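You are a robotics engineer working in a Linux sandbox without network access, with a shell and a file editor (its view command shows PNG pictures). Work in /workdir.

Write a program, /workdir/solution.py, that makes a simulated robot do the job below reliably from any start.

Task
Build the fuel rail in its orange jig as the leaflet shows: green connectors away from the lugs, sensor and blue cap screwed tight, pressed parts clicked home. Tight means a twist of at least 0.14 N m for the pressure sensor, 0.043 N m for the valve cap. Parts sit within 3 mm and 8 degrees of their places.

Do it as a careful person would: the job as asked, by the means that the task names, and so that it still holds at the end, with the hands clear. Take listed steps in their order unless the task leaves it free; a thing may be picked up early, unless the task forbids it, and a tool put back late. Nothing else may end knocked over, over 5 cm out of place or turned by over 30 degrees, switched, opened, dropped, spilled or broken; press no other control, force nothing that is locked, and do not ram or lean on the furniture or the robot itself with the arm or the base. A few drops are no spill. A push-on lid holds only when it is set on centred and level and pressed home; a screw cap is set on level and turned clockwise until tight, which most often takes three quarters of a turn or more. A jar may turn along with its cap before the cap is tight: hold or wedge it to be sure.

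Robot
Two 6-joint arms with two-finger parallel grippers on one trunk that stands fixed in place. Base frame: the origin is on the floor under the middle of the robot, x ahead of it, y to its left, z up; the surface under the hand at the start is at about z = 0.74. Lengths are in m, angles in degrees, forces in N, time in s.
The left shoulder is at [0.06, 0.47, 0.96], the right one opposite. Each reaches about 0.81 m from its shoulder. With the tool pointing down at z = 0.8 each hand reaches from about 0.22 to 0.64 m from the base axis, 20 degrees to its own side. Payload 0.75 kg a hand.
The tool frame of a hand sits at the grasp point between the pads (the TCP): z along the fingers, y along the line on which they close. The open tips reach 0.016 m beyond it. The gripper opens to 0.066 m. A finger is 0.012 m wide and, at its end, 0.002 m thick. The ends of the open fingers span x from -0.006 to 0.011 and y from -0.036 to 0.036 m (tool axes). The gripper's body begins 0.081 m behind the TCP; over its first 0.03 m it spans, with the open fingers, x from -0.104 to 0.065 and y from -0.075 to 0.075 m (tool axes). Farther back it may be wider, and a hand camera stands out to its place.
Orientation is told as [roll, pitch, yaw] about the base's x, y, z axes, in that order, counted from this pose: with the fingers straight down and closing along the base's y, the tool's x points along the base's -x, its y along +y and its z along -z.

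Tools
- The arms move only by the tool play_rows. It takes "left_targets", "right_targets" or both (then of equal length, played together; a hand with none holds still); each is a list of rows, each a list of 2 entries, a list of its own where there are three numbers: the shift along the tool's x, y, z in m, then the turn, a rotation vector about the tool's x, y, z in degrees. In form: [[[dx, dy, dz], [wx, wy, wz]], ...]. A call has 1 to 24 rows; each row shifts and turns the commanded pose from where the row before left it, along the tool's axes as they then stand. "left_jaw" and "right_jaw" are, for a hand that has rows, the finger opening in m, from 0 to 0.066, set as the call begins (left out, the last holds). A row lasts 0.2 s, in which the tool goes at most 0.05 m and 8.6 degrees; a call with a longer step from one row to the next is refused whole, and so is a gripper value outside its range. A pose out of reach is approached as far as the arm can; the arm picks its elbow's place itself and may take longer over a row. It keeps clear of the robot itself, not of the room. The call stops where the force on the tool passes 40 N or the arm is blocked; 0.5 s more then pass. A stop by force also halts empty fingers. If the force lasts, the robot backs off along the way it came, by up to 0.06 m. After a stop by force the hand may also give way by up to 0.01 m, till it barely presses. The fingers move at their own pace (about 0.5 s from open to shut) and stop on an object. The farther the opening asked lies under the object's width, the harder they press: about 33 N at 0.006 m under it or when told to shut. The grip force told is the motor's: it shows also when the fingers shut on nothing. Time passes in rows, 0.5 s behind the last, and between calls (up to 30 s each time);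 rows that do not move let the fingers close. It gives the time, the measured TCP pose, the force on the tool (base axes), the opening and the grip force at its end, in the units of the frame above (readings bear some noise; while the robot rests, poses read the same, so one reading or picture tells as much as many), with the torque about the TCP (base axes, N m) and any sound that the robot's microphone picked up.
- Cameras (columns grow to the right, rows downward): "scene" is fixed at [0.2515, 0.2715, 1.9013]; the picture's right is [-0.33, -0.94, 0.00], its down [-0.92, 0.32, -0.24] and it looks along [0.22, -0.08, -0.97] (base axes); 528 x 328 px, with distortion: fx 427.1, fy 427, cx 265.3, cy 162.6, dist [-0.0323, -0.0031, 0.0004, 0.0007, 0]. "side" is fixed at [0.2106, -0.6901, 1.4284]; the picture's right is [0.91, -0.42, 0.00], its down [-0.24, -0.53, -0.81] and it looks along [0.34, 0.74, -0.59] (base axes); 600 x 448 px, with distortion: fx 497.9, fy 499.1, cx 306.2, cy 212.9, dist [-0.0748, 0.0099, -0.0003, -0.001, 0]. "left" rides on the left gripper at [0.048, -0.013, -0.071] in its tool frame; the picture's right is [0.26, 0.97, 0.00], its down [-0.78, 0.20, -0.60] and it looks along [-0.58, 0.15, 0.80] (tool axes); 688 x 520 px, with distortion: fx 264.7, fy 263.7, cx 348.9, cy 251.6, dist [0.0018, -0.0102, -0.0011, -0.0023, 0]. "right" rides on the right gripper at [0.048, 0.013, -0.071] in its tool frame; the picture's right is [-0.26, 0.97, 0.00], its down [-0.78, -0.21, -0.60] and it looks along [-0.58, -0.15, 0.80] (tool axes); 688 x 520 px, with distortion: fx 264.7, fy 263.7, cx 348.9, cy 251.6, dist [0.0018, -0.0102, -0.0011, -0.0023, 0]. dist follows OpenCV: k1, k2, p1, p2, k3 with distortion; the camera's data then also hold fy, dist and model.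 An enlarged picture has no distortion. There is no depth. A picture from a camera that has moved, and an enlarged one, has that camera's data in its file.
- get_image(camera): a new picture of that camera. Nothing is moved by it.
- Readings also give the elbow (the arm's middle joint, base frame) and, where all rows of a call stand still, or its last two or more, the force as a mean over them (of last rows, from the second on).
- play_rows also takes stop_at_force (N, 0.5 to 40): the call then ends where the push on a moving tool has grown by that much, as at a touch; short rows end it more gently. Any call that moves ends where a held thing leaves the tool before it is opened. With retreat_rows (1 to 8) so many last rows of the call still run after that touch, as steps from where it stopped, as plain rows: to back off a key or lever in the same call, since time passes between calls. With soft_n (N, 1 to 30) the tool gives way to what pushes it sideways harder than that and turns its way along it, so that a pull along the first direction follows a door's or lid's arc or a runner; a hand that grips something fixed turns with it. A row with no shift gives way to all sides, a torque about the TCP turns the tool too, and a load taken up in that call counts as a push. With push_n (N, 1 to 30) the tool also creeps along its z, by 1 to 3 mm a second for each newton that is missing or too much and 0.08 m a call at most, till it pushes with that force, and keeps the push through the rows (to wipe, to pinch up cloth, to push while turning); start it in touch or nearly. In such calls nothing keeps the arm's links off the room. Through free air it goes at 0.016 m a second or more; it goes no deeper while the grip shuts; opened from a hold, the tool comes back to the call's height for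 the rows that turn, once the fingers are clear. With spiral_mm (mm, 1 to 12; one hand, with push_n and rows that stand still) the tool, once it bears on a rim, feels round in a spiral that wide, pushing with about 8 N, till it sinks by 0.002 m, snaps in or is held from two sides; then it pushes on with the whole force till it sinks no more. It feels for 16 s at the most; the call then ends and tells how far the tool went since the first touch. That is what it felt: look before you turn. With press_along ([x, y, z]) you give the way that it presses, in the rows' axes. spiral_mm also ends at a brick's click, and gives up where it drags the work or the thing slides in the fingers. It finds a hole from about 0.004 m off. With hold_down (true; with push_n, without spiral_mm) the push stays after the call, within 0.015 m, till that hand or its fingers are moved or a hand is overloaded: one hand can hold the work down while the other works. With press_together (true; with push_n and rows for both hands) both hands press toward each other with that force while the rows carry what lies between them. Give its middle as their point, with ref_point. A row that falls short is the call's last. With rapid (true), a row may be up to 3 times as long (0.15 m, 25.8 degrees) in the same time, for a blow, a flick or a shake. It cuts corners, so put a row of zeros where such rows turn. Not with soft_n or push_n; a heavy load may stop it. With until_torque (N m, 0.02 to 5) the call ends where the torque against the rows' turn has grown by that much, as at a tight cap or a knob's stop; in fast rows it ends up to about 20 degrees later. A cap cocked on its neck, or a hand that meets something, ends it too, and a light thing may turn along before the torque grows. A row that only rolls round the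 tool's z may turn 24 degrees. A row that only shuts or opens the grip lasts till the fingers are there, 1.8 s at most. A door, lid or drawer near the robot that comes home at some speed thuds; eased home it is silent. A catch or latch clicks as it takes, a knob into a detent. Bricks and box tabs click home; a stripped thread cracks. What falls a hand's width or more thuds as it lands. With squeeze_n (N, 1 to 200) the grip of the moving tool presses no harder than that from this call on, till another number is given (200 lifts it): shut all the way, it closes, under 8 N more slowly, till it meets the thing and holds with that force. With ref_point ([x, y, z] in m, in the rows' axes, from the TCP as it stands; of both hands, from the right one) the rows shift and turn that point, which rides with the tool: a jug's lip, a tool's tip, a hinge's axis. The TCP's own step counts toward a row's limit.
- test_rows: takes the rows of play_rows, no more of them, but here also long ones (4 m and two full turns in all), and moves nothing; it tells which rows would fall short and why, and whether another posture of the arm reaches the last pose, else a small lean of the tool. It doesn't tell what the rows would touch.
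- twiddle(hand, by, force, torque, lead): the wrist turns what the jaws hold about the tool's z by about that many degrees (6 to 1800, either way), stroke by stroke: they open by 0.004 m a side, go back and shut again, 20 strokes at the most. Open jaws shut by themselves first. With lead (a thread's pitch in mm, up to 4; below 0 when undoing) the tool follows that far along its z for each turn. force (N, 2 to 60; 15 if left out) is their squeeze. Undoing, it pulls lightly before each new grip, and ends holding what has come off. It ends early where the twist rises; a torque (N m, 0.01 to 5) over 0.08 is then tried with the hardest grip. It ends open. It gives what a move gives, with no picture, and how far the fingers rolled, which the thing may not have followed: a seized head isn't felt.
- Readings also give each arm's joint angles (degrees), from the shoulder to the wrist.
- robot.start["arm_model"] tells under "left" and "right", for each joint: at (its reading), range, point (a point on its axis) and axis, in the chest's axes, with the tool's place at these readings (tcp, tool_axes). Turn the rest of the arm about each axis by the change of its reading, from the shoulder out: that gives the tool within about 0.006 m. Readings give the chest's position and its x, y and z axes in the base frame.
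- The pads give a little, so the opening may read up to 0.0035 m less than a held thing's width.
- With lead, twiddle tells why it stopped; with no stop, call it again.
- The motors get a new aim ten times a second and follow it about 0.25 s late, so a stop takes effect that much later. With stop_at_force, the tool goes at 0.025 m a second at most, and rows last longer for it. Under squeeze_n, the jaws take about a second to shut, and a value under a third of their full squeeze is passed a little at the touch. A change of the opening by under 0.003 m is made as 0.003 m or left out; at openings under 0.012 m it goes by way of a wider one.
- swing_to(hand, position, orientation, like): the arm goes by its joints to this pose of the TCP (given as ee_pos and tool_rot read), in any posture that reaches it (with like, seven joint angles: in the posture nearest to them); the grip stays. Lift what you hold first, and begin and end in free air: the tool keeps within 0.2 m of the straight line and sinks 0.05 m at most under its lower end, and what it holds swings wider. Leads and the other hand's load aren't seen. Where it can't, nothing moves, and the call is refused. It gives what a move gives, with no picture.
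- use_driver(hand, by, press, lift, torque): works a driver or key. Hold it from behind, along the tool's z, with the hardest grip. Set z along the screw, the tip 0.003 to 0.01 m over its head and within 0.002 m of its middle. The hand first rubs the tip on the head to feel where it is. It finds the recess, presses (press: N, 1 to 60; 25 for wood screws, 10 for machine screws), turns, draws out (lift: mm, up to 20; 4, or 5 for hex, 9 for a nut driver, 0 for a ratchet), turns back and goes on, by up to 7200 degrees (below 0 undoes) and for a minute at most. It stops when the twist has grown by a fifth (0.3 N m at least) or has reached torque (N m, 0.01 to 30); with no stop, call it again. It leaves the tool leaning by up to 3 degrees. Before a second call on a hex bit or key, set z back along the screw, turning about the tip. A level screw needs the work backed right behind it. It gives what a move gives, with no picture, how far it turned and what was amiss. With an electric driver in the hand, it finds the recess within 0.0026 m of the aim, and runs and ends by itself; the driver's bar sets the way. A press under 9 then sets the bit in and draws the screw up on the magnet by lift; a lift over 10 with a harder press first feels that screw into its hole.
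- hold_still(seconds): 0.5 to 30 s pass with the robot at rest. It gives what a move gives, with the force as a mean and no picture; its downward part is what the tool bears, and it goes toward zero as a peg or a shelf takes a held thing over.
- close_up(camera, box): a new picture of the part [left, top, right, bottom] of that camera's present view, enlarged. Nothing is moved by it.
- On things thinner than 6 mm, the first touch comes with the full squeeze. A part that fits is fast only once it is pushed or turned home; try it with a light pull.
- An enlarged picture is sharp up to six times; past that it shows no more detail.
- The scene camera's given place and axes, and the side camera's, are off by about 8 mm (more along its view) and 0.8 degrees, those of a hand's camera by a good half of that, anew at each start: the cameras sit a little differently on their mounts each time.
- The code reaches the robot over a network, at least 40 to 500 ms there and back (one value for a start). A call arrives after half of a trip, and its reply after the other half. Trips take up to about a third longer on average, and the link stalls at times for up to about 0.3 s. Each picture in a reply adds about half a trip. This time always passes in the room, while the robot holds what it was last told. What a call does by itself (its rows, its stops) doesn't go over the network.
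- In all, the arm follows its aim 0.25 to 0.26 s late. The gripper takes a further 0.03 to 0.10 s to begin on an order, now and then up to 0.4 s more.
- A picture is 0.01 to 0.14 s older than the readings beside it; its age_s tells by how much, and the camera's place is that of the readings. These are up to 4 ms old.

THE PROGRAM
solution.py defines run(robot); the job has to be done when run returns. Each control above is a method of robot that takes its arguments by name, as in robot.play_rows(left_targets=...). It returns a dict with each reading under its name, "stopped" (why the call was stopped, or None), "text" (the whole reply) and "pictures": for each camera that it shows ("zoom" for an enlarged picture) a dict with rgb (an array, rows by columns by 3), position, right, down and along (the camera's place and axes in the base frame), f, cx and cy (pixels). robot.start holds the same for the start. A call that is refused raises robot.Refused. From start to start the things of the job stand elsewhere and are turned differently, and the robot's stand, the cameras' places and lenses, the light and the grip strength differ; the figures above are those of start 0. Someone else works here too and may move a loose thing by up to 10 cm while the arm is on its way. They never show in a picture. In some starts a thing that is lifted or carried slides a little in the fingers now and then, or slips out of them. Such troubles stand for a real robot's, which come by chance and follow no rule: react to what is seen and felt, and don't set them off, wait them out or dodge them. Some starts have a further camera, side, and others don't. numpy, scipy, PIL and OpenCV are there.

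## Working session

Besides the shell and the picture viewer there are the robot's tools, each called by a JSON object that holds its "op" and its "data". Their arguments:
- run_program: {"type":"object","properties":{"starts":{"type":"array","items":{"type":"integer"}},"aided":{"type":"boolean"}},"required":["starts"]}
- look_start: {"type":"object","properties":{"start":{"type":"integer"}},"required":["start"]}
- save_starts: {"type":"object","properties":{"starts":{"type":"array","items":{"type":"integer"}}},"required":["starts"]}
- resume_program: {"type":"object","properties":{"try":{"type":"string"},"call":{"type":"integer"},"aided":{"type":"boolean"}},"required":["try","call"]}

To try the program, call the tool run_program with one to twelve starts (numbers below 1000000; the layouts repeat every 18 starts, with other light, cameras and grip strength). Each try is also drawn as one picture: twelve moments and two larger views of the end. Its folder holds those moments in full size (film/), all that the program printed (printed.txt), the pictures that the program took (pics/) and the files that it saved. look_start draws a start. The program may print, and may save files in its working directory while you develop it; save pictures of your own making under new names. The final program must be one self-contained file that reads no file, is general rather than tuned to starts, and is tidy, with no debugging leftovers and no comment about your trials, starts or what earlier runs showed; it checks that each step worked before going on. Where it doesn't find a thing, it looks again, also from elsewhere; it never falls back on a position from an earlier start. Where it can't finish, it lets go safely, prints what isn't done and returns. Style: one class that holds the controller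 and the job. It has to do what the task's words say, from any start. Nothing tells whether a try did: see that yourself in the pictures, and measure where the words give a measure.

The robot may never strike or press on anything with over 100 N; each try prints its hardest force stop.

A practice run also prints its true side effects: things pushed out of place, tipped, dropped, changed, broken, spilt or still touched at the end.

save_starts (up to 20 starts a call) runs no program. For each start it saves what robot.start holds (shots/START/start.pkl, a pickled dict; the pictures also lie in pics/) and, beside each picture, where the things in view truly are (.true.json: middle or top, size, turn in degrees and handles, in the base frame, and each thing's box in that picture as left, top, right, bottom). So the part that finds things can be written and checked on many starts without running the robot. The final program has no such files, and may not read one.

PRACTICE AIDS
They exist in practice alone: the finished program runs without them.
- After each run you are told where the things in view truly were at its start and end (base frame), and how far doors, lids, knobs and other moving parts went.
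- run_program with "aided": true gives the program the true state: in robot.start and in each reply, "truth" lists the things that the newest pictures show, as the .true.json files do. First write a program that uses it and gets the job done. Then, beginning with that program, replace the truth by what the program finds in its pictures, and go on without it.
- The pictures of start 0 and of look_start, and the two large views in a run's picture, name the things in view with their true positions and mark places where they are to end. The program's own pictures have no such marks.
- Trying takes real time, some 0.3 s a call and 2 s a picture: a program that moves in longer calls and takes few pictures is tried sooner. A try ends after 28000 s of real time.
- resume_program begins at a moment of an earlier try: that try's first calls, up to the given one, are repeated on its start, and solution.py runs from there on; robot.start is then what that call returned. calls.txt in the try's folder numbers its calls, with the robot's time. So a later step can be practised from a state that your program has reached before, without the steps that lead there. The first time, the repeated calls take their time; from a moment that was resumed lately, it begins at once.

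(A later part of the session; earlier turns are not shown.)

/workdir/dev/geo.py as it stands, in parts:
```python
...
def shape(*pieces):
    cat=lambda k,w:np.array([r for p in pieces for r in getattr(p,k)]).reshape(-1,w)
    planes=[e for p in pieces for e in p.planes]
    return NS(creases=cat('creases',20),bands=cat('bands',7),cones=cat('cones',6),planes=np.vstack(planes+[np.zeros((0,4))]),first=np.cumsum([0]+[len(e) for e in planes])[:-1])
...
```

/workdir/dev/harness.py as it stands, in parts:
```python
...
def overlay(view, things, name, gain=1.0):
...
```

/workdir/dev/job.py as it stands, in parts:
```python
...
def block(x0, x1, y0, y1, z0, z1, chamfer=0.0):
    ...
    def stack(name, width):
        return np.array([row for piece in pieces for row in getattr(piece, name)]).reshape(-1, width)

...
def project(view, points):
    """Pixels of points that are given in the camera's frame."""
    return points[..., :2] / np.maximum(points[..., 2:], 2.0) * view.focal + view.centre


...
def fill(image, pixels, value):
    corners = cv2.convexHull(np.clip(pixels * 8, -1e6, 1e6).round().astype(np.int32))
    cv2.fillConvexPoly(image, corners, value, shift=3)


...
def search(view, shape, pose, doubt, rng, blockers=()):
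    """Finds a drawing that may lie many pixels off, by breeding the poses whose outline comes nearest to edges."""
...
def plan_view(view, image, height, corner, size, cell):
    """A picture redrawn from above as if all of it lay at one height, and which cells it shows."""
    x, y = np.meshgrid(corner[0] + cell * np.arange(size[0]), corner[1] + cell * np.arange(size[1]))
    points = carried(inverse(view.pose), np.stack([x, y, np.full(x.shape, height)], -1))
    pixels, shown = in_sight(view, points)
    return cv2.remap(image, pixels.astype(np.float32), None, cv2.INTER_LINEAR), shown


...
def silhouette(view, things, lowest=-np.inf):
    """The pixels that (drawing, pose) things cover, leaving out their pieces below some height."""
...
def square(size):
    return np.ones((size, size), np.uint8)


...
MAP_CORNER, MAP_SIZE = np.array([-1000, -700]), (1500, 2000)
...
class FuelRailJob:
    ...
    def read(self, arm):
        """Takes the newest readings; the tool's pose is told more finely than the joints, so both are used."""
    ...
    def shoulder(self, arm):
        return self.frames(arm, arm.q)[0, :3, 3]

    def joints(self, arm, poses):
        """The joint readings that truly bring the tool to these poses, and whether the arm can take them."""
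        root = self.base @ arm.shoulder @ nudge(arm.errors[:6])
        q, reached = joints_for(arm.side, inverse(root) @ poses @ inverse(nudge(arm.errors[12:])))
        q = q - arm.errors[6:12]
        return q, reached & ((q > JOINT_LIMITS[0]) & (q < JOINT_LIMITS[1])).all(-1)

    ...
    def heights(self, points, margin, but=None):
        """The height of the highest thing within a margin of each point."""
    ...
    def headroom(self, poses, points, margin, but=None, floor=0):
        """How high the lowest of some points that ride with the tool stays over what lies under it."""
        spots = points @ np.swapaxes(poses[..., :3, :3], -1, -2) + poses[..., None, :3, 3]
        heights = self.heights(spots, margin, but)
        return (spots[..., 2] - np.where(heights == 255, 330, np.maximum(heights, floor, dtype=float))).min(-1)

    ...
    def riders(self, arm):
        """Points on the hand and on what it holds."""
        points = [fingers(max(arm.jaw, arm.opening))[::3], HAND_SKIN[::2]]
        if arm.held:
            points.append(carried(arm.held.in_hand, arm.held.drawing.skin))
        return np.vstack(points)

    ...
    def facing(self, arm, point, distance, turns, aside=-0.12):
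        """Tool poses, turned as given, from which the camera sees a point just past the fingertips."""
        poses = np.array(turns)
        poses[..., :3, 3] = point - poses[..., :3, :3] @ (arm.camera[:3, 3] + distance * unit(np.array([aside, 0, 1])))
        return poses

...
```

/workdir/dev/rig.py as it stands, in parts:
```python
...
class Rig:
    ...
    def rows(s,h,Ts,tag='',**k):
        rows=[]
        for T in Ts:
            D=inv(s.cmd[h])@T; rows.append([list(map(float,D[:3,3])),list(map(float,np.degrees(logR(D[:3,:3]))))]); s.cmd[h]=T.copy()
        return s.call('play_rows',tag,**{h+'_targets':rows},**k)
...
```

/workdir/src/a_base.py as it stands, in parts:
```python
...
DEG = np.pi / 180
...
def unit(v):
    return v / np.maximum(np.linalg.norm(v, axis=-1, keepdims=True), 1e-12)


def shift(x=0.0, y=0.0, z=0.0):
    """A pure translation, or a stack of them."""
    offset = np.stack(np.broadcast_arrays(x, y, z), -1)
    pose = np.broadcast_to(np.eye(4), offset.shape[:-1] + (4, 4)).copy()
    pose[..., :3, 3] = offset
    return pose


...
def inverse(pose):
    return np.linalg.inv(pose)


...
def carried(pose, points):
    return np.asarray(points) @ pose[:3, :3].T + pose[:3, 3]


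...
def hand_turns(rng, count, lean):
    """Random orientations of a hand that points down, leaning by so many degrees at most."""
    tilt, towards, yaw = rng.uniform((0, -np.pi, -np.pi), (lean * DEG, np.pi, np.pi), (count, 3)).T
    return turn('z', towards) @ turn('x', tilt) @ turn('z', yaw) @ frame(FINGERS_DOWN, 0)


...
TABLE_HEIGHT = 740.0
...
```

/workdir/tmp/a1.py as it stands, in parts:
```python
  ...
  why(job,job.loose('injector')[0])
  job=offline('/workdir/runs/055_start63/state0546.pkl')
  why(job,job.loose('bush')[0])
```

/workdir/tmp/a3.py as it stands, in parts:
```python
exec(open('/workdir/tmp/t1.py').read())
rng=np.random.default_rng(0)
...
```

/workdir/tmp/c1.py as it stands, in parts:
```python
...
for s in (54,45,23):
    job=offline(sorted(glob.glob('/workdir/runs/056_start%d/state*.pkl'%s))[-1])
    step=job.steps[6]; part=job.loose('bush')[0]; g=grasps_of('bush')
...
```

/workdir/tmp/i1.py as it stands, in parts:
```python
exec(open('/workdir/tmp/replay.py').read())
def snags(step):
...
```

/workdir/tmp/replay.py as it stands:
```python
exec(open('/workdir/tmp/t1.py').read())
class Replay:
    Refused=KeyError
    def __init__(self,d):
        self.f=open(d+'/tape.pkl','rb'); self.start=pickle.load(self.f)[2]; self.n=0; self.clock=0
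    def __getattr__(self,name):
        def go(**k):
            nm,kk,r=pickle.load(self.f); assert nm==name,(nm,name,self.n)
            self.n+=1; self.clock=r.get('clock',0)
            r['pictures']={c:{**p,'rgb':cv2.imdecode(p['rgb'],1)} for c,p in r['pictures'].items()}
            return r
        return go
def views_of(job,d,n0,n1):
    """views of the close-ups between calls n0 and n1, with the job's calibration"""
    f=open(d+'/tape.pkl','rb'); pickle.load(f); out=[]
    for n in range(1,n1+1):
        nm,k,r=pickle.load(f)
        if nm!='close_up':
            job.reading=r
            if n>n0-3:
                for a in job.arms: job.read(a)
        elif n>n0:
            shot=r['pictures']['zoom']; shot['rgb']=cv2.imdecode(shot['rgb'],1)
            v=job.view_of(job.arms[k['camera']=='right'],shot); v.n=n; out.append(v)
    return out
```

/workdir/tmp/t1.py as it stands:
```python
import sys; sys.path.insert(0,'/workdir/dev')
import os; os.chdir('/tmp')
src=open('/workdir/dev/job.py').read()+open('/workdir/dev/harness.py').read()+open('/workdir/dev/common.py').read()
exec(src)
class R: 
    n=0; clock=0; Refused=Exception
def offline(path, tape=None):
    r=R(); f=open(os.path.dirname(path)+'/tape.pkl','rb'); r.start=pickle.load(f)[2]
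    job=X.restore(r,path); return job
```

View /workdir/tmp/m.png

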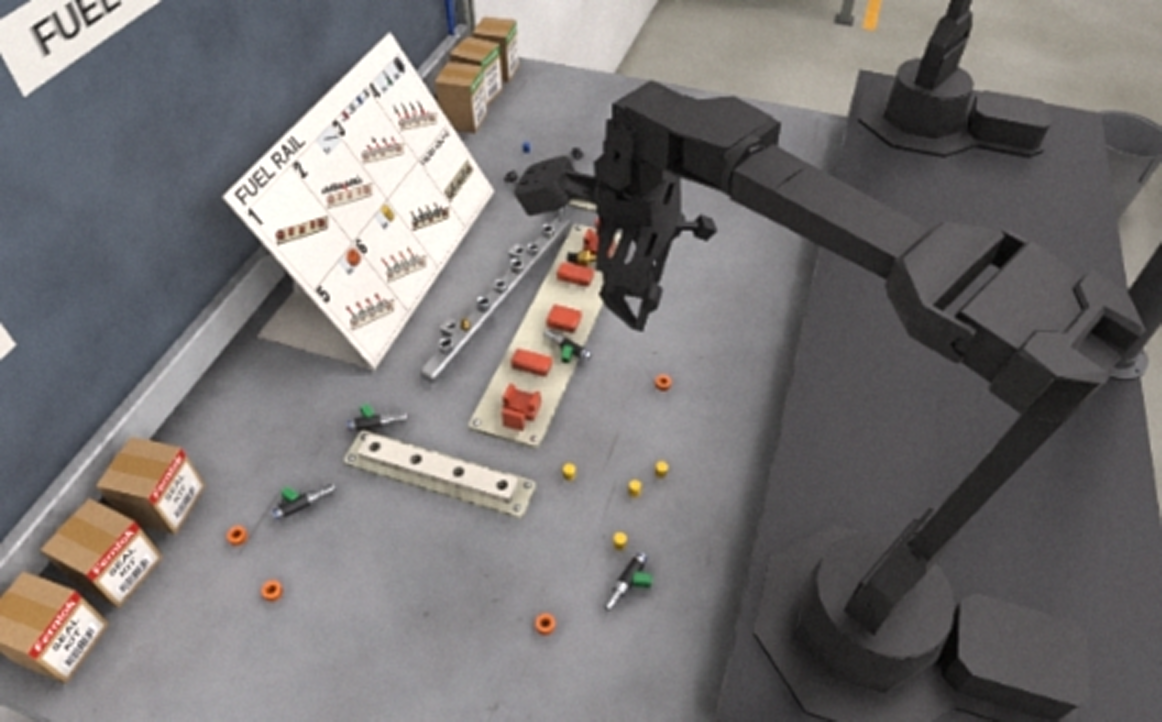

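```bash
cd /workdir; grep -n -E "survey|views" runs/055_start63/log.txt | head -5; cat > tmp/a2.py <<'E'
exec(open('/workdir/tmp/t1.py').read())
import glob
ims=[]
for d in sorted(glob.glob('/workdir/runs/055_*'))+sorted(glob.glob('/workdir/runs/054_*'))[:3]:
    job=offline(sorted(glob.glob(d+'/state*.pkl'))[0])
    g=np.stack(np.meshgrid(np.arange(-600,800,3),np.arange(380,60,-3),0),-1)[:,:,0].astype(float)
    h=job.heights(g,0); im=cv2.applyColorMap(np.uint8(np.minimum(h*3.,255)),cv2.COLORMAP_JET); cv2.putText(im,d[-11:],(2,12),0,0.45,(255,255,255))
    ims.append(im)
while len(ims)%3: ims.append(ims[0]*0)
cv2.imwrite('/workdir/tmp/m.png',np.vstack([np.hstack(ims[i:i+3]) for i in range(0,len(ims),3)]))
E
python3 tmp/a2.py
```

```text
3:#55 t=106 cpu=5 survey None 2000.0
4:#105 t=172 cpu=9 views 32
5:#105 t=172 cpu=67 surveyed; missing [] rss 472 105
6:#105 t=172 cpu=67 checkpoint survey
25:#145 t=300 cpu=93 survey [ 39.83 132.94   0.  ] 253.53627566944652
```

View /workdir/tmp/m.png

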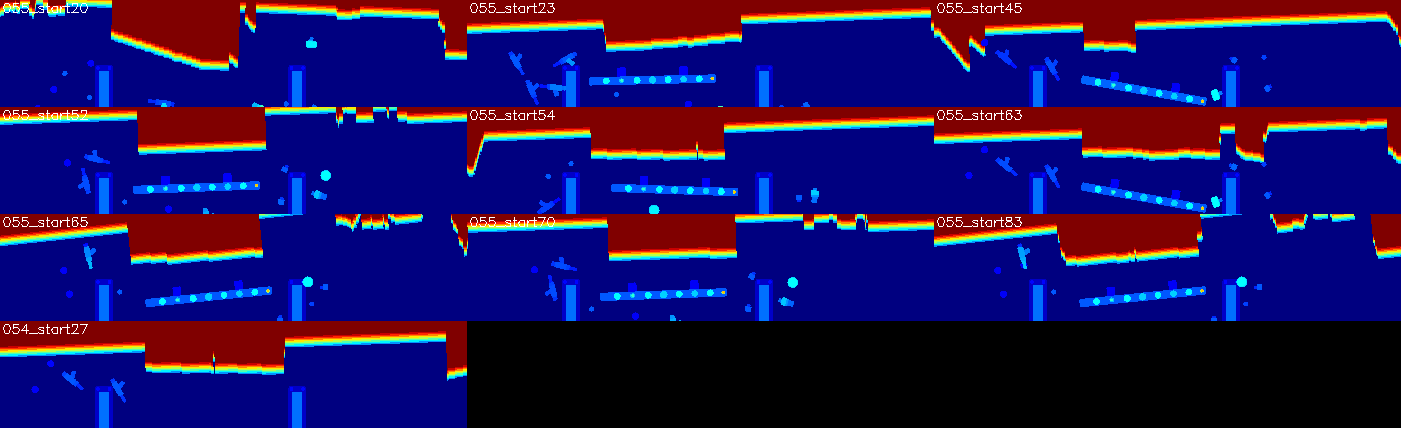

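```bash
cd /workdir; grep -n -E "survey|views" runs/055_start45/log.txt | head -3; cat > tmp/a2.py <<'E'
exec(open('/workdir/tmp/replay.py').read())
import glob,re
ims=[]
for d in ('/workdir/runs/055_start45','/workdir/runs/055_start63'):
    n0=int(re.search(r'#(\d+) .*survey None',open(d+'/log.txt').read())[1]); f=sorted(glob.glob(d+'/state*.pkl'))[0]; n1=int(f[-8:-4])
    job=offline(f); views=views_of(job,d,n0,n1)
    cell, size = 4.0, (215, 400)
    to_base, corner = inverse(job.base @ shift(z=TABLE_HEIGHT)), np.array([140.0, -800.0])
    nb=np.zeros(size[::-1]); ns=nb.copy(); lum=nb.copy(); rows=[]
    for view in views:
        light, a, b = np.moveaxis(view.tones, -1, 0)
        odd = ((light > 0.25) | (np.hypot(a, b) > 0.25)) & (silhouette(view, job.fixed) == 0)
        seen_from = Record(**{**vars(view), 'pose': to_base @ view.pose})
        odd, shown = plan_view(seen_from, np.float32(odd), 0.0, corner, size, cell)
        odd = cv2.morphologyEx(np.uint8(shown & (odd > 0.5)), cv2.MORPH_CLOSE, square(5)) | ~shown
        bare=shown & (cv2.morphologyEx(odd, cv2.MORPH_OPEN, square(9)) == 0)
        nb+=bare; ns+=shown
        if shown[:,150:165].sum()>200:
            im=overlay(view,[],None); cv2.putText(im,'%d %s'%(view.n,view.arm.name),(5,40),0,1.4,(0,0,255),3); rows.append(cv2.resize(im,None,fx=0.2,fy=0.2,interpolation=cv2.INTER_AREA))
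    im=np.uint8(np.dstack([ns*0,np.minimum(nb*80,255),np.minimum((ns-nb)*80,255)]))
    im=cv2.resize(im.transpose(1,0,2)[::-1,::-1].copy(),None,fx=1.7,fy=1.7,interpolation=0)
    W=rows[0].shape[1]; rows+= [rows[0]*0]*(-len(rows)%5)
    t=np.vstack([np.hstack(rows[i:i+5]) for i in range(0,len(rows),5)])
    H=max(im.shape[0],t.shape[0]); pad=lambda x: np.pad(x,((0,H-x.shape[0]),(0,0),(0,0)))
    ims.append(np.hstack([pad(im),pad(t)]))
cv2.imwrite('/workdir/tmp/m.png',np.vstack(ims))
E
python3 tmp/a2.py
```

```text
3:#58 t=113 cpu=5 survey None 2000.0
4:#111 t=186 cpu=8 views 32
5:#111 t=186 cpu=62 surveyed; missing ['ring'] rss 471 104
```

View /workdir/tmp/m.png

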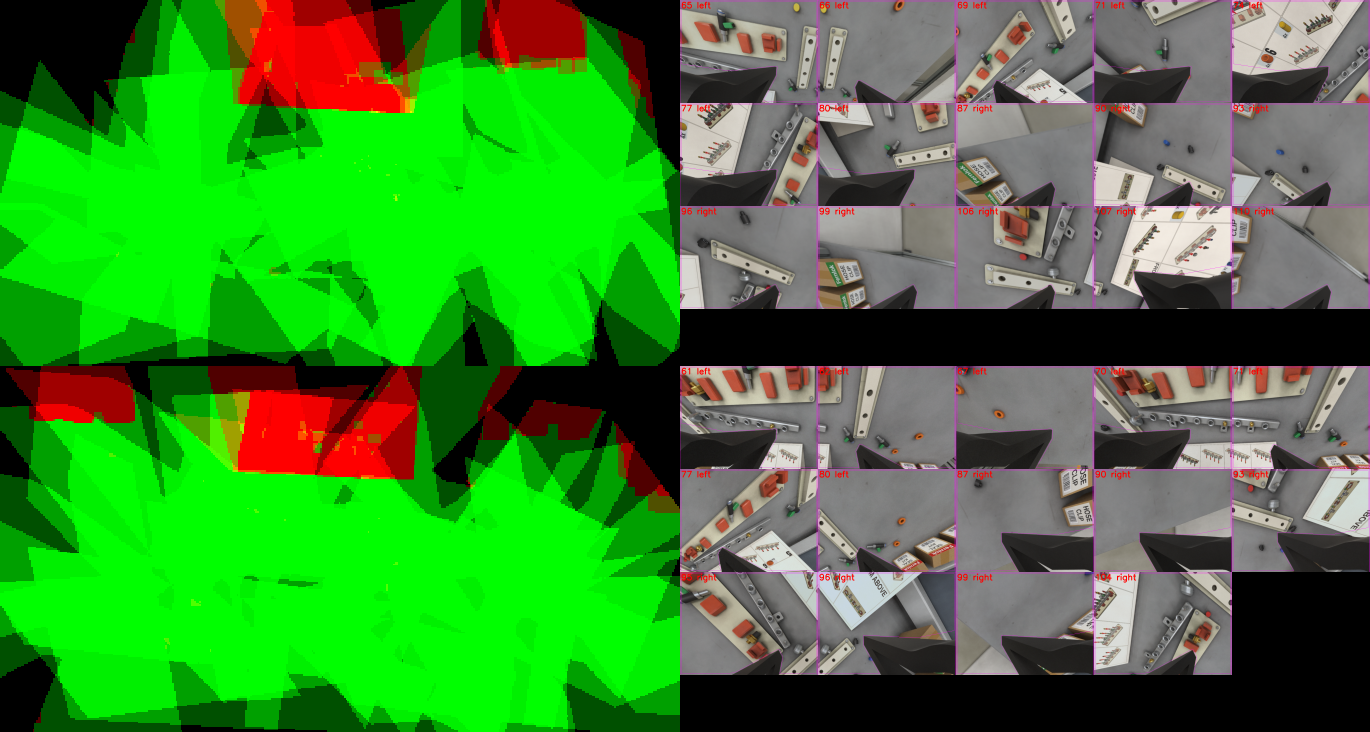

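```bash
cd /workdir; cat > tmp/a2.py <<'E'
exec(open('/workdir/tmp/t1.py').read())
import glob
def scan(self,power,count,tries,steep,dist):
    grid = np.meshgrid(np.arange(240, 790, 20), np.arange(-670, 680, 20), TABLE_HEIGHT)
    cells = carried(self.base, np.stack(grid, -1).reshape(-1, 3))
    wanted = np.full(len(cells),2.0)
    nearest = np.argmin([np.linalg.norm(cells - self.shoulder(arm), axis=1) for arm in self.arms], axis=0)
    n=0
    for k, arm in enumerate(self.arms):
        for _ in range(count):
            own = np.flatnonzero((nearest == k) & (wanted > 0))
            w=wanted**power
            if w[own].sum() < 60: break
            poses = self.facing(arm, cells[self.rng.choice(own, tries)], dist, hand_turns(self.rng, tries, 35), -0.25)
            q, usable = self.joints(arm, poses)
            usable &= (self.headroom(poses, self.riders(arm), 30) > 30) & (abs(q[:, 3]) < 90 * DEG)
            cameras = poses[usable] @ arm.camera
            sight = cells - cameras[:, None, :3, 3]
            pixels = project(self.lenses[arm.name], sight @ cameras[:, :3, :3])
            shown = (abs(pixels - (344, 128)) < (325, 112)).all(-1) & (unit(sight)[..., 2] < -steep)
            gains = shown @ (w * np.where(nearest == k, 1, 0.5)) / (4 + abs(q[usable] - arm.q).max(1))
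            arm.q=q[usable][gains.argmax()]; n+=1
            wanted = np.maximum(wanted - shown[gains.argmax()], 0)
    return n,(wanted==2).sum(),(wanted==1).sum(),usable.sum()
for cfg in ((2,8,500,0.72,340),(4,8,500,0.72,340),(4,8,1500,0.72,340),(4,9,1500,0.72,340),(4,9,1500,0.66,340),(4,10,1500,0.72,340)):
    out=[]; t=time.process_time()
    for d in sorted(glob.glob('/workdir/runs/055_*')):
        job=offline(sorted(glob.glob(d+'/state*.pkl'))[0])
        for p in job.parts: p.pose=None
        job.barred[:]=0
        behind = carried(job.base, block(inverse(job.base)[0, 3] + 170, 1300, -900, 900, 0, 1))
        fill(job.barred, behind[:, :2] - MAP_CORNER, 255); job.maps={}
        out.append(scan(job,*cfg))
    out=np.array(out); print(cfg,out[:,1],out.mean(0),'%.1f'%((time.process_time()-t)/9))
E
python3 tmp/a2.py
```

```text
(2, 8, 500, 0.72, 340) [39 10 31  6 58 23 41 19  7] [ 15.89  26.   187.33 121.22] 1.0
(4, 8, 500, 0.72, 340) [25 12  4 21 26 23 17 20  7] [ 16.    17.22 234.44  98.67] 0.9
(4, 8, 1500, 0.72, 340) [18  0 24  0  2  5  8 28  4] [ 15.44   9.89 184.89 603.89] 3.9Traceback (most recent call last):
  File "/workdir/tmp/a2.py", line 33, in <module>
    out.append(scan(job,*cfg))
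               ~~~~^^^^^^^^^^
  File "/workdir/tmp/a2.py", line 22, in scan
    arm.q=q[usable][gains.argmax()]; n+=1
                    ~~~~~~~~~~~~^^
ValueError: attempt to get argmax of an empty sequence
```

```bash
cd /workdir && ls && wc -l src/*.py && cat src/f_find.py
```

```text
build.py
dev
mont.py
pics
runs
shots
solution.py
src
src_bak1
src_bak2
src_bak3
src_bak4
src_bak5
src_bak6
start0
tmp
   177 src/a_base.py
   352 src/b_shapes.py
   290 src/c_vision.py
   450 src/d_control.py
    62 src/e_setup.py
   236 src/f_find.py
   257 src/g_handle.py
   453 src/h_fit.py
  2277 total

    # ------------------------------------------------------------ finding the parts

    def ground(self, point):
        """The height of what a loose part at this point rests on: the table or the plate of the jig."""
        return 8.0 if abs(point[0]) < 215 and abs(point[1] - 9) < 49 else 0.3

    def map_clutter(self, views):
        """Bars the back of the bench where no view shows it bare; the leaflet there leans away from its foot."""
        cell, size = 4.0, (215, 400)
        to_base, corner = inverse(self.base @ shift(z=TABLE_HEIGHT)), np.array([140.0, -800.0])
        bare = np.zeros(size[::-1], bool)
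        for view in views:
            light, a, b = np.moveaxis(view.tones, -1, 0)
            odd = ((light > 0.25) | (np.hypot(a, b) > 0.25)) & (silhouette(view, self.fixed) == 0)
            seen_from = Record(**{**vars(view), 'pose': to_base @ view.pose})
            odd, shown = plan_view(seen_from, np.float32(odd), 0.0, corner, size, cell)
            odd = cv2.morphologyEx(np.uint8(shown & (odd > 0.5)), cv2.MORPH_CLOSE, square(5)) | ~shown
            bare |= shown & (cv2.morphologyEx(odd, cv2.MORPH_OPEN, square(9)) == 0)
        x = corner[0] + cell * np.arange(size[0])
        barred = np.maximum.accumulate((~bare & (x > to_base[0, 3] + 170)) | (x > 810), axis=1)
        heights = np.uint8(np.minimum(barred * (15 + 2 * cell * np.cumsum(barred, axis=1)), 255))
        heights[:, 0], heights[:, 1:11] = 200, 130
        to_map = shift(*-MAP_CORNER) @ inverse(to_base) @ shift(*corner) @ np.diag([cell, cell, 1, 1])
        self.barred = cv2.warpAffine(heights, to_map[:2, [0, 1, 3]], MAP_SIZE[::-1], flags=cv2.INTER_NEAREST,
                                     borderMode=cv2.BORDER_REPLICATE)
        self.maps = {}

    def in_the_open(self, point):
        column, row = (point[:2] - MAP_CORNER).astype(int)
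        return bool(self.on_bench(point)) and self.barred[row, column] == 0

    def fallen_rails(self, view, pixel):
        """The poses, with the mark at this pixel, in which the rail may have come down on what is under it."""
        shape, mark = DRAWINGS['rail'], MARKS['rail'][1]
        yaws, rolls, pitches = np.mgrid[-35:36:2.5, 0:360:20, -12:13:2] * DEG
        poses = turn('z', self.rail_heading + yaws) @ turn('y', pitches) @ turn('x', rolls)
        heights = np.full(yaws.shape, 30.0)
        for _ in range(4):
            poses[..., :3, 3] = on_level(view, pixel, heights[..., None]) - poses[..., :3, :3] @ mark
            heights -= [self.headroom(row, shape.skin[::6], 0) for row in poses]
        lowest = (poses @ shift(z=12))[..., 2, 3].argmin(-1)
        poses = np.take_along_axis(poses, lowest[..., None, None, None], 2).reshape(-1, 4, 4)
        return list(poses[poses[:, 2, 3] < 75])

    def guesses(self, kind, view, pixel):
        """The least misfit, and the likeliest poses, of a resting part whose mark is at this pixel."""
        shape, mark = DRAWINGS[kind], MARKS[kind][1]
        poses = self.fallen_rails(view, pixel) if kind == 'rail' and self.rail_heading is not None else []
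        for pose in resting_turns(kind):
            lowest, anchor = carried(pose, shape.corners)[:, 2].min(), carried(pose, mark)
            spot = on_level(view, pixel, anchor[2] - lowest)
            spot = on_level(view, pixel, anchor[2] - lowest + self.ground(spot))
            poses.append(shift(*(spot - anchor)) @ pose)
        slid = [slide(view, shape, pose, 15 if kind == 'damper' else 7) for pose in poses]
        misfits, poses = zip(*sorted(slid, key=lambda guess: guess[0]))
        standing = [pose for pose in poses[4:] if abs(pose[2, 2]) > 0.99 and kind != 'rail']
        return misfits[0] + 0.4 * (1 - showing(view, shape, poses[0])), list(poses[:4]) + standing

    def recognise(self, kind, view, guesses, views):
        """The best fit, in all the views, that grows from guesses made in one of them."""
        shape, best, blockers = DRAWINGS[kind], Record(merit=0.0), self.fixed + self.blockers()
        for guess in guesses:
            doubt, pose = self.rest_doubt(guess, 3), guess
            if kind == 'rail' and self.rail_heading is not None:
                doubt = scatter(4, (10, 1.5, 1.5))
                pose = search(view, shape, guess, doubt, self.rng)
            pose = refine([view], shape, pose, doubt, (3, 2, 1.5), self.fixed).pose
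            others = [other for other in views if showing(other, shape, pose) > 0.2]
            fit = refine(others, shape, pose, doubt, (4, 3, 2, 1.5, 1, 1), self.fixed, guess)
            share, count = agreement(others, shape, fit.pose, blockers)
            fit.merit = share * min(1, 0.55 + 0.3 * count) - 0.01 * fit.stray - 0.05 * (MARKS[kind][0] == METAL)
            best = max(best, fit, key=lambda option: option.merit)
        return best

    @staticmethod
    def rest_doubt(pose, height):
        """How far a resting part may be from a guess: one that stands is level, one that lies may lean."""
        standing = abs(pose[2, 2]) > 0.99
        doubt = scatter((3, 3, 0.3), (0.3, 0.3, 5)) if standing else scatter((3, 3, height), 7)
        to_part = adjoint(frame(pose[:3, :3].T, 0))
        return to_part @ doubt @ to_part.T

    def candidates(self, kind, views):
        """The patches in the views that may be a part of this kind, the best first."""
        paint, _, least, _ = MARKS[kind]
        found, screened = [], []
        for view in views:
            found += [Record(view=view, pixel=pixel, spot=on_level(view, pixel, 12.0), size=min(area / least, 3))
                      for pixel, area in patches(view, paint, self.blockers()) if least < area < 14 * least]
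        for patch in sorted(found, key=lambda option: -option.size * self.rng.uniform(1, 1.1)):
            near = [other.misfit for other in screened if np.linalg.norm(other.spot - patch.spot) < 15]
            if len(near) < 3 and min(near, default=1) > 0.3 and len(screened) < 100 and self.in_the_open(patch.spot):
                patch.misfit, patch.guesses = self.guesses(kind, patch.view, patch.pixel)
                screened.append(patch)
        return sorted([patch for patch in screened if patch.misfit < 0.8], key=lambda option: option.misfit)

    def find_parts(self, views, enough):
        """Gives the parts whose places aren't known the best fits in these views, if they have enough merit."""
        def take(fit, least):
            if lost and fit.merit > least:
                middle = carried(fit.pose, DRAWINGS[kind].middle)
                if all(np.linalg.norm(carried(pose, shape.middle) - middle) > 8 for shape, pose in self.blockers()):
                    lost.pop().pose = levelled(kind, fit.pose)

        for view in views:
            view.distances = edge_distances(view.tones)
        for kind in MARKS:
            lost, fits = [part for part in self.parts if part.kind == kind and part.pose is None], []
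            for patch in self.candidates(kind, views) if lost else []:
                column, row = np.int32(patch.pixel)
                if lost and len(fits) < 16 and not silhouette(patch.view, self.blockers())[row, column]:
                    fits.append(self.recognise(kind, patch.view, patch.guesses, views))
                    take(fits[-1], SURE)
            for doubtful in sorted(fits, key=lambda option: -option.merit):
                take(doubtful, enough)

    def scan(self, around=None, reach=2000.0):
        """Views that show the bench, or the part of it round a point, twice over."""
        grid = np.meshgrid(np.arange(240, 790, 20), np.arange(-670, 680, 20), TABLE_HEIGHT)
        cells = carried(self.base, np.stack(grid, -1).reshape(-1, 3))
        wanted = 2.0 * (np.linalg.norm(cells - (0 if around is None else around), axis=1) < reach)
        nearest = np.argmin([np.linalg.norm(cells - self.shoulder(arm), axis=1) for arm in self.arms], axis=0)
        views = []
        for k, arm in enumerate(self.arms):
            for _ in range(8):
                own = np.flatnonzero((nearest == k) & (wanted > 0))
                if (wanted[own] ** 2).sum() < min(60, reach / 5) or arm.held:
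                    break
                poses = self.facing(arm, cells[self.rng.choice(own, 500)], 340, hand_turns(self.rng, 500, 35), -0.25)
                q, usable = self.joints(arm, poses)
                usable &= (self.headroom(poses, self.riders(arm), 30) > 30) & (abs(q[:, 3]) < 90 * DEG)
                cameras = poses[usable] @ arm.camera
                sight = cells - cameras[:, None, :3, 3]
                pixels = project(self.lenses[arm.name], sight @ cameras[:, :3, :3])
                shown = (abs(pixels - (344, 128)) < (325, 112)).all(-1) & (unit(sight)[..., 2] < -0.72)
                gains = shown @ (wanted ** 2 * np.where(nearest == k, 1, 0.5)) / (4 + abs(q[usable] - arm.q).max(1))
                self.travel(arm, poses[usable][gains.argmax()])
                wanted = np.maximum(wanted - shown[gains.argmax()], 0)
                views += [self.picture(arm, zoom=1.8, middle=(x, 0)) for x in (0, PICTURE[0])]
        return views

    def survey(self, around=None, reach=2000.0):
        views = self.scan(around, reach)
        for view in views:
            self.sight_jig(view)
        if not self.blockers() and around is None:
            self.map_clutter(views)
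        self.find_parts(views, LIKELY if around is None else SURE)

    def look_for(self, part):
        """Searches the bench round the place where a part has gone missing."""
        if part.kind == 'rail':
            self.rail_heading = heading(part.pose)
        spot, part.pose = carried(part.pose, part.drawing.middle) * (1, 1, 0), None
        for reach in (60 + part.drawing.radius, 160 + part.drawing.radius):
            if part.pose is None:
                self.survey(spot, reach)

    def follow(self, view, shape, poses, doubt, blockers):
        """The fit of a drawing that is expected near one of some poses; if it isn't there, the search is widened."""
        view.distances, poses, best = edge_distances(view.tones), np.reshape(poses, (-1, 4, 4)), Record(merit=-1.0)
        scale = view.focal / np.linalg.norm(carried(poses[0], shape.middle) - view.pose[:3, 3])
        spins = SPINS[:4 if shape is DRAWINGS['sensor'] else 1]
        for spread, pose in product((0, 2, 12), [pose @ spin for pose in poses for spin in spins]):
            start = search(view, shape, pose, doubt * spread, self.rng, blockers) if spread else pose
            fit = refine([view], shape, start, doubt * max(spread / 2, 1), (0.8 * scale, 0.5 * scale, 3, 2, 1.5, 1.5),
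                         blockers, pose)
            fit.merit = agreement([view], shape, fit.pose, blockers)[0] - 0.003 * spread
            best = max(best, fit, key=lambda option: option.merit)
            if best.merit > PLAIN:
                break
        return best

    def framing(self, part, pose, margin):
        """Points that frame a part, or the middle of a long one, with a margin."""
        corners = part.drawing.corners
        low, high = np.maximum(corners.min(0), -80) - margin, np.minimum(corners.max(0), 80) + margin
        return carried(pose, block(*np.c_[low, high].ravel()))

    def examine(self, arm, part):
        """Mends a resting part's pose from a close view; tells whether it was there."""
        view, blockers = self.picture(arm, self.framing(part, part.pose, 8), 3), self.fixed + self.blockers(part)
        seats = [step.seat for step in self.steps if step.part is part]
        fit = self.follow(view, part.drawing, [part.pose] + seats, self.rest_doubt(part.pose, 0.8), blockers)
        if fit.merit < SURE and not seats:
            mark = project(view, carried(inverse(view.pose) @ fit.pose, MARKS[part.kind][1]))
            for guess in self.guesses(part.kind, view, mark)[1]:
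                other = self.follow(view, part.drawing, guess, self.rest_doubt(guess, 0.8), blockers)
                fit = other if other.merit > max(fit.merit + 0.05, SURE) else fit
        if fit.merit > LIKELY:
            part.pose = levelled(part.kind, fit.pose)
        return fit.merit > LIKELY

    def covered(self, part, camera):
        """The share of a part's upper half that other parts hide from a camera."""
        points = carried(part.pose, part.drawing.skin[part.drawing.skin[:, 2] > part.drawing.middle[2]][::5])
        return np.any([hidden(shape, carried(inverse(pose), points), (inverse(pose) @ camera)[:3, 3])
                       for shape, pose in self.fixed + self.blockers(part)], axis=0).mean()

    def look_at(self, part):
        """Takes a hand to where its camera has a free and slanting view of a part; gives that arm."""
        middle, options = carried(part.pose, part.drawing.middle), []
        for arm in self.arms:
            poses = self.facing(arm, middle, 160, hand_turns(self.rng, 800, 50))
            q, usable = self.joints(arm, poses)
            usable &= self.headroom(poses, self.riders(arm), 20) > 15
            costs = strain(q) / 2 + 0.3 * abs(q - arm.q).max(1) + \
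                4 * abs(unit((poses @ arm.camera)[:, :3, 3] - middle)[:, 2] - 0.78)
            options += [(costs[k] + 10 * self.covered(part, poses[k] @ arm.camera), arm, poses[k])
                        for k in np.flatnonzero(usable)[:60]]
        _, arm, pose = min(options, key=lambda option: option[0])
        self.travel(arm, pose)
        return arm

    def follow_held(self, view, part, tool, adrift, blockers):
        """The fit of a held part, in a hand whose place is this uncertain; it may have swung round between the pads."""
        pads, best = shift(PAD_X, 0, BITES[0][0]), Record(merit=-1.0)
        for swing in np.outer(np.arange(0, 57, 8 if part.kind == 'rail' else 28), (1, -1)).ravel()[1:]:
            in_hand = pads @ turn('y', swing * DEG) @ inverse(pads) @ part.in_hand
            to_middle = adjoint(shift(*-part.drawing.middle) @ inverse(in_hand) @ pads)
            doubt = to_middle @ (scatter((0.6, 0.3, 1.0), (1.5, 4.0, 2.0)) + scatter(adrift, 0)) @ to_middle.T
            fit = self.follow(view, part.drawing, tool @ in_hand, doubt, blockers)
            fit.merit += -0.06 if swing else 0.06
            best = max(best, fit, key=lambda option: option.merit)
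            if best.merit > SURE:
                break
        return best

    def examine_held(self, arm, view):
        """Mends the pose of the part in the hand; tells whether it was seen."""
        part, tool = arm.held, view.pose @ inverse(arm.camera)
        fit = self.follow_held(view, part, tool, 0.0, self.blockers())
        if fit.merit > LIKELY:
            part.in_hand = inverse(tool) @ fit.pose
        return fit.merit > LIKELY
```

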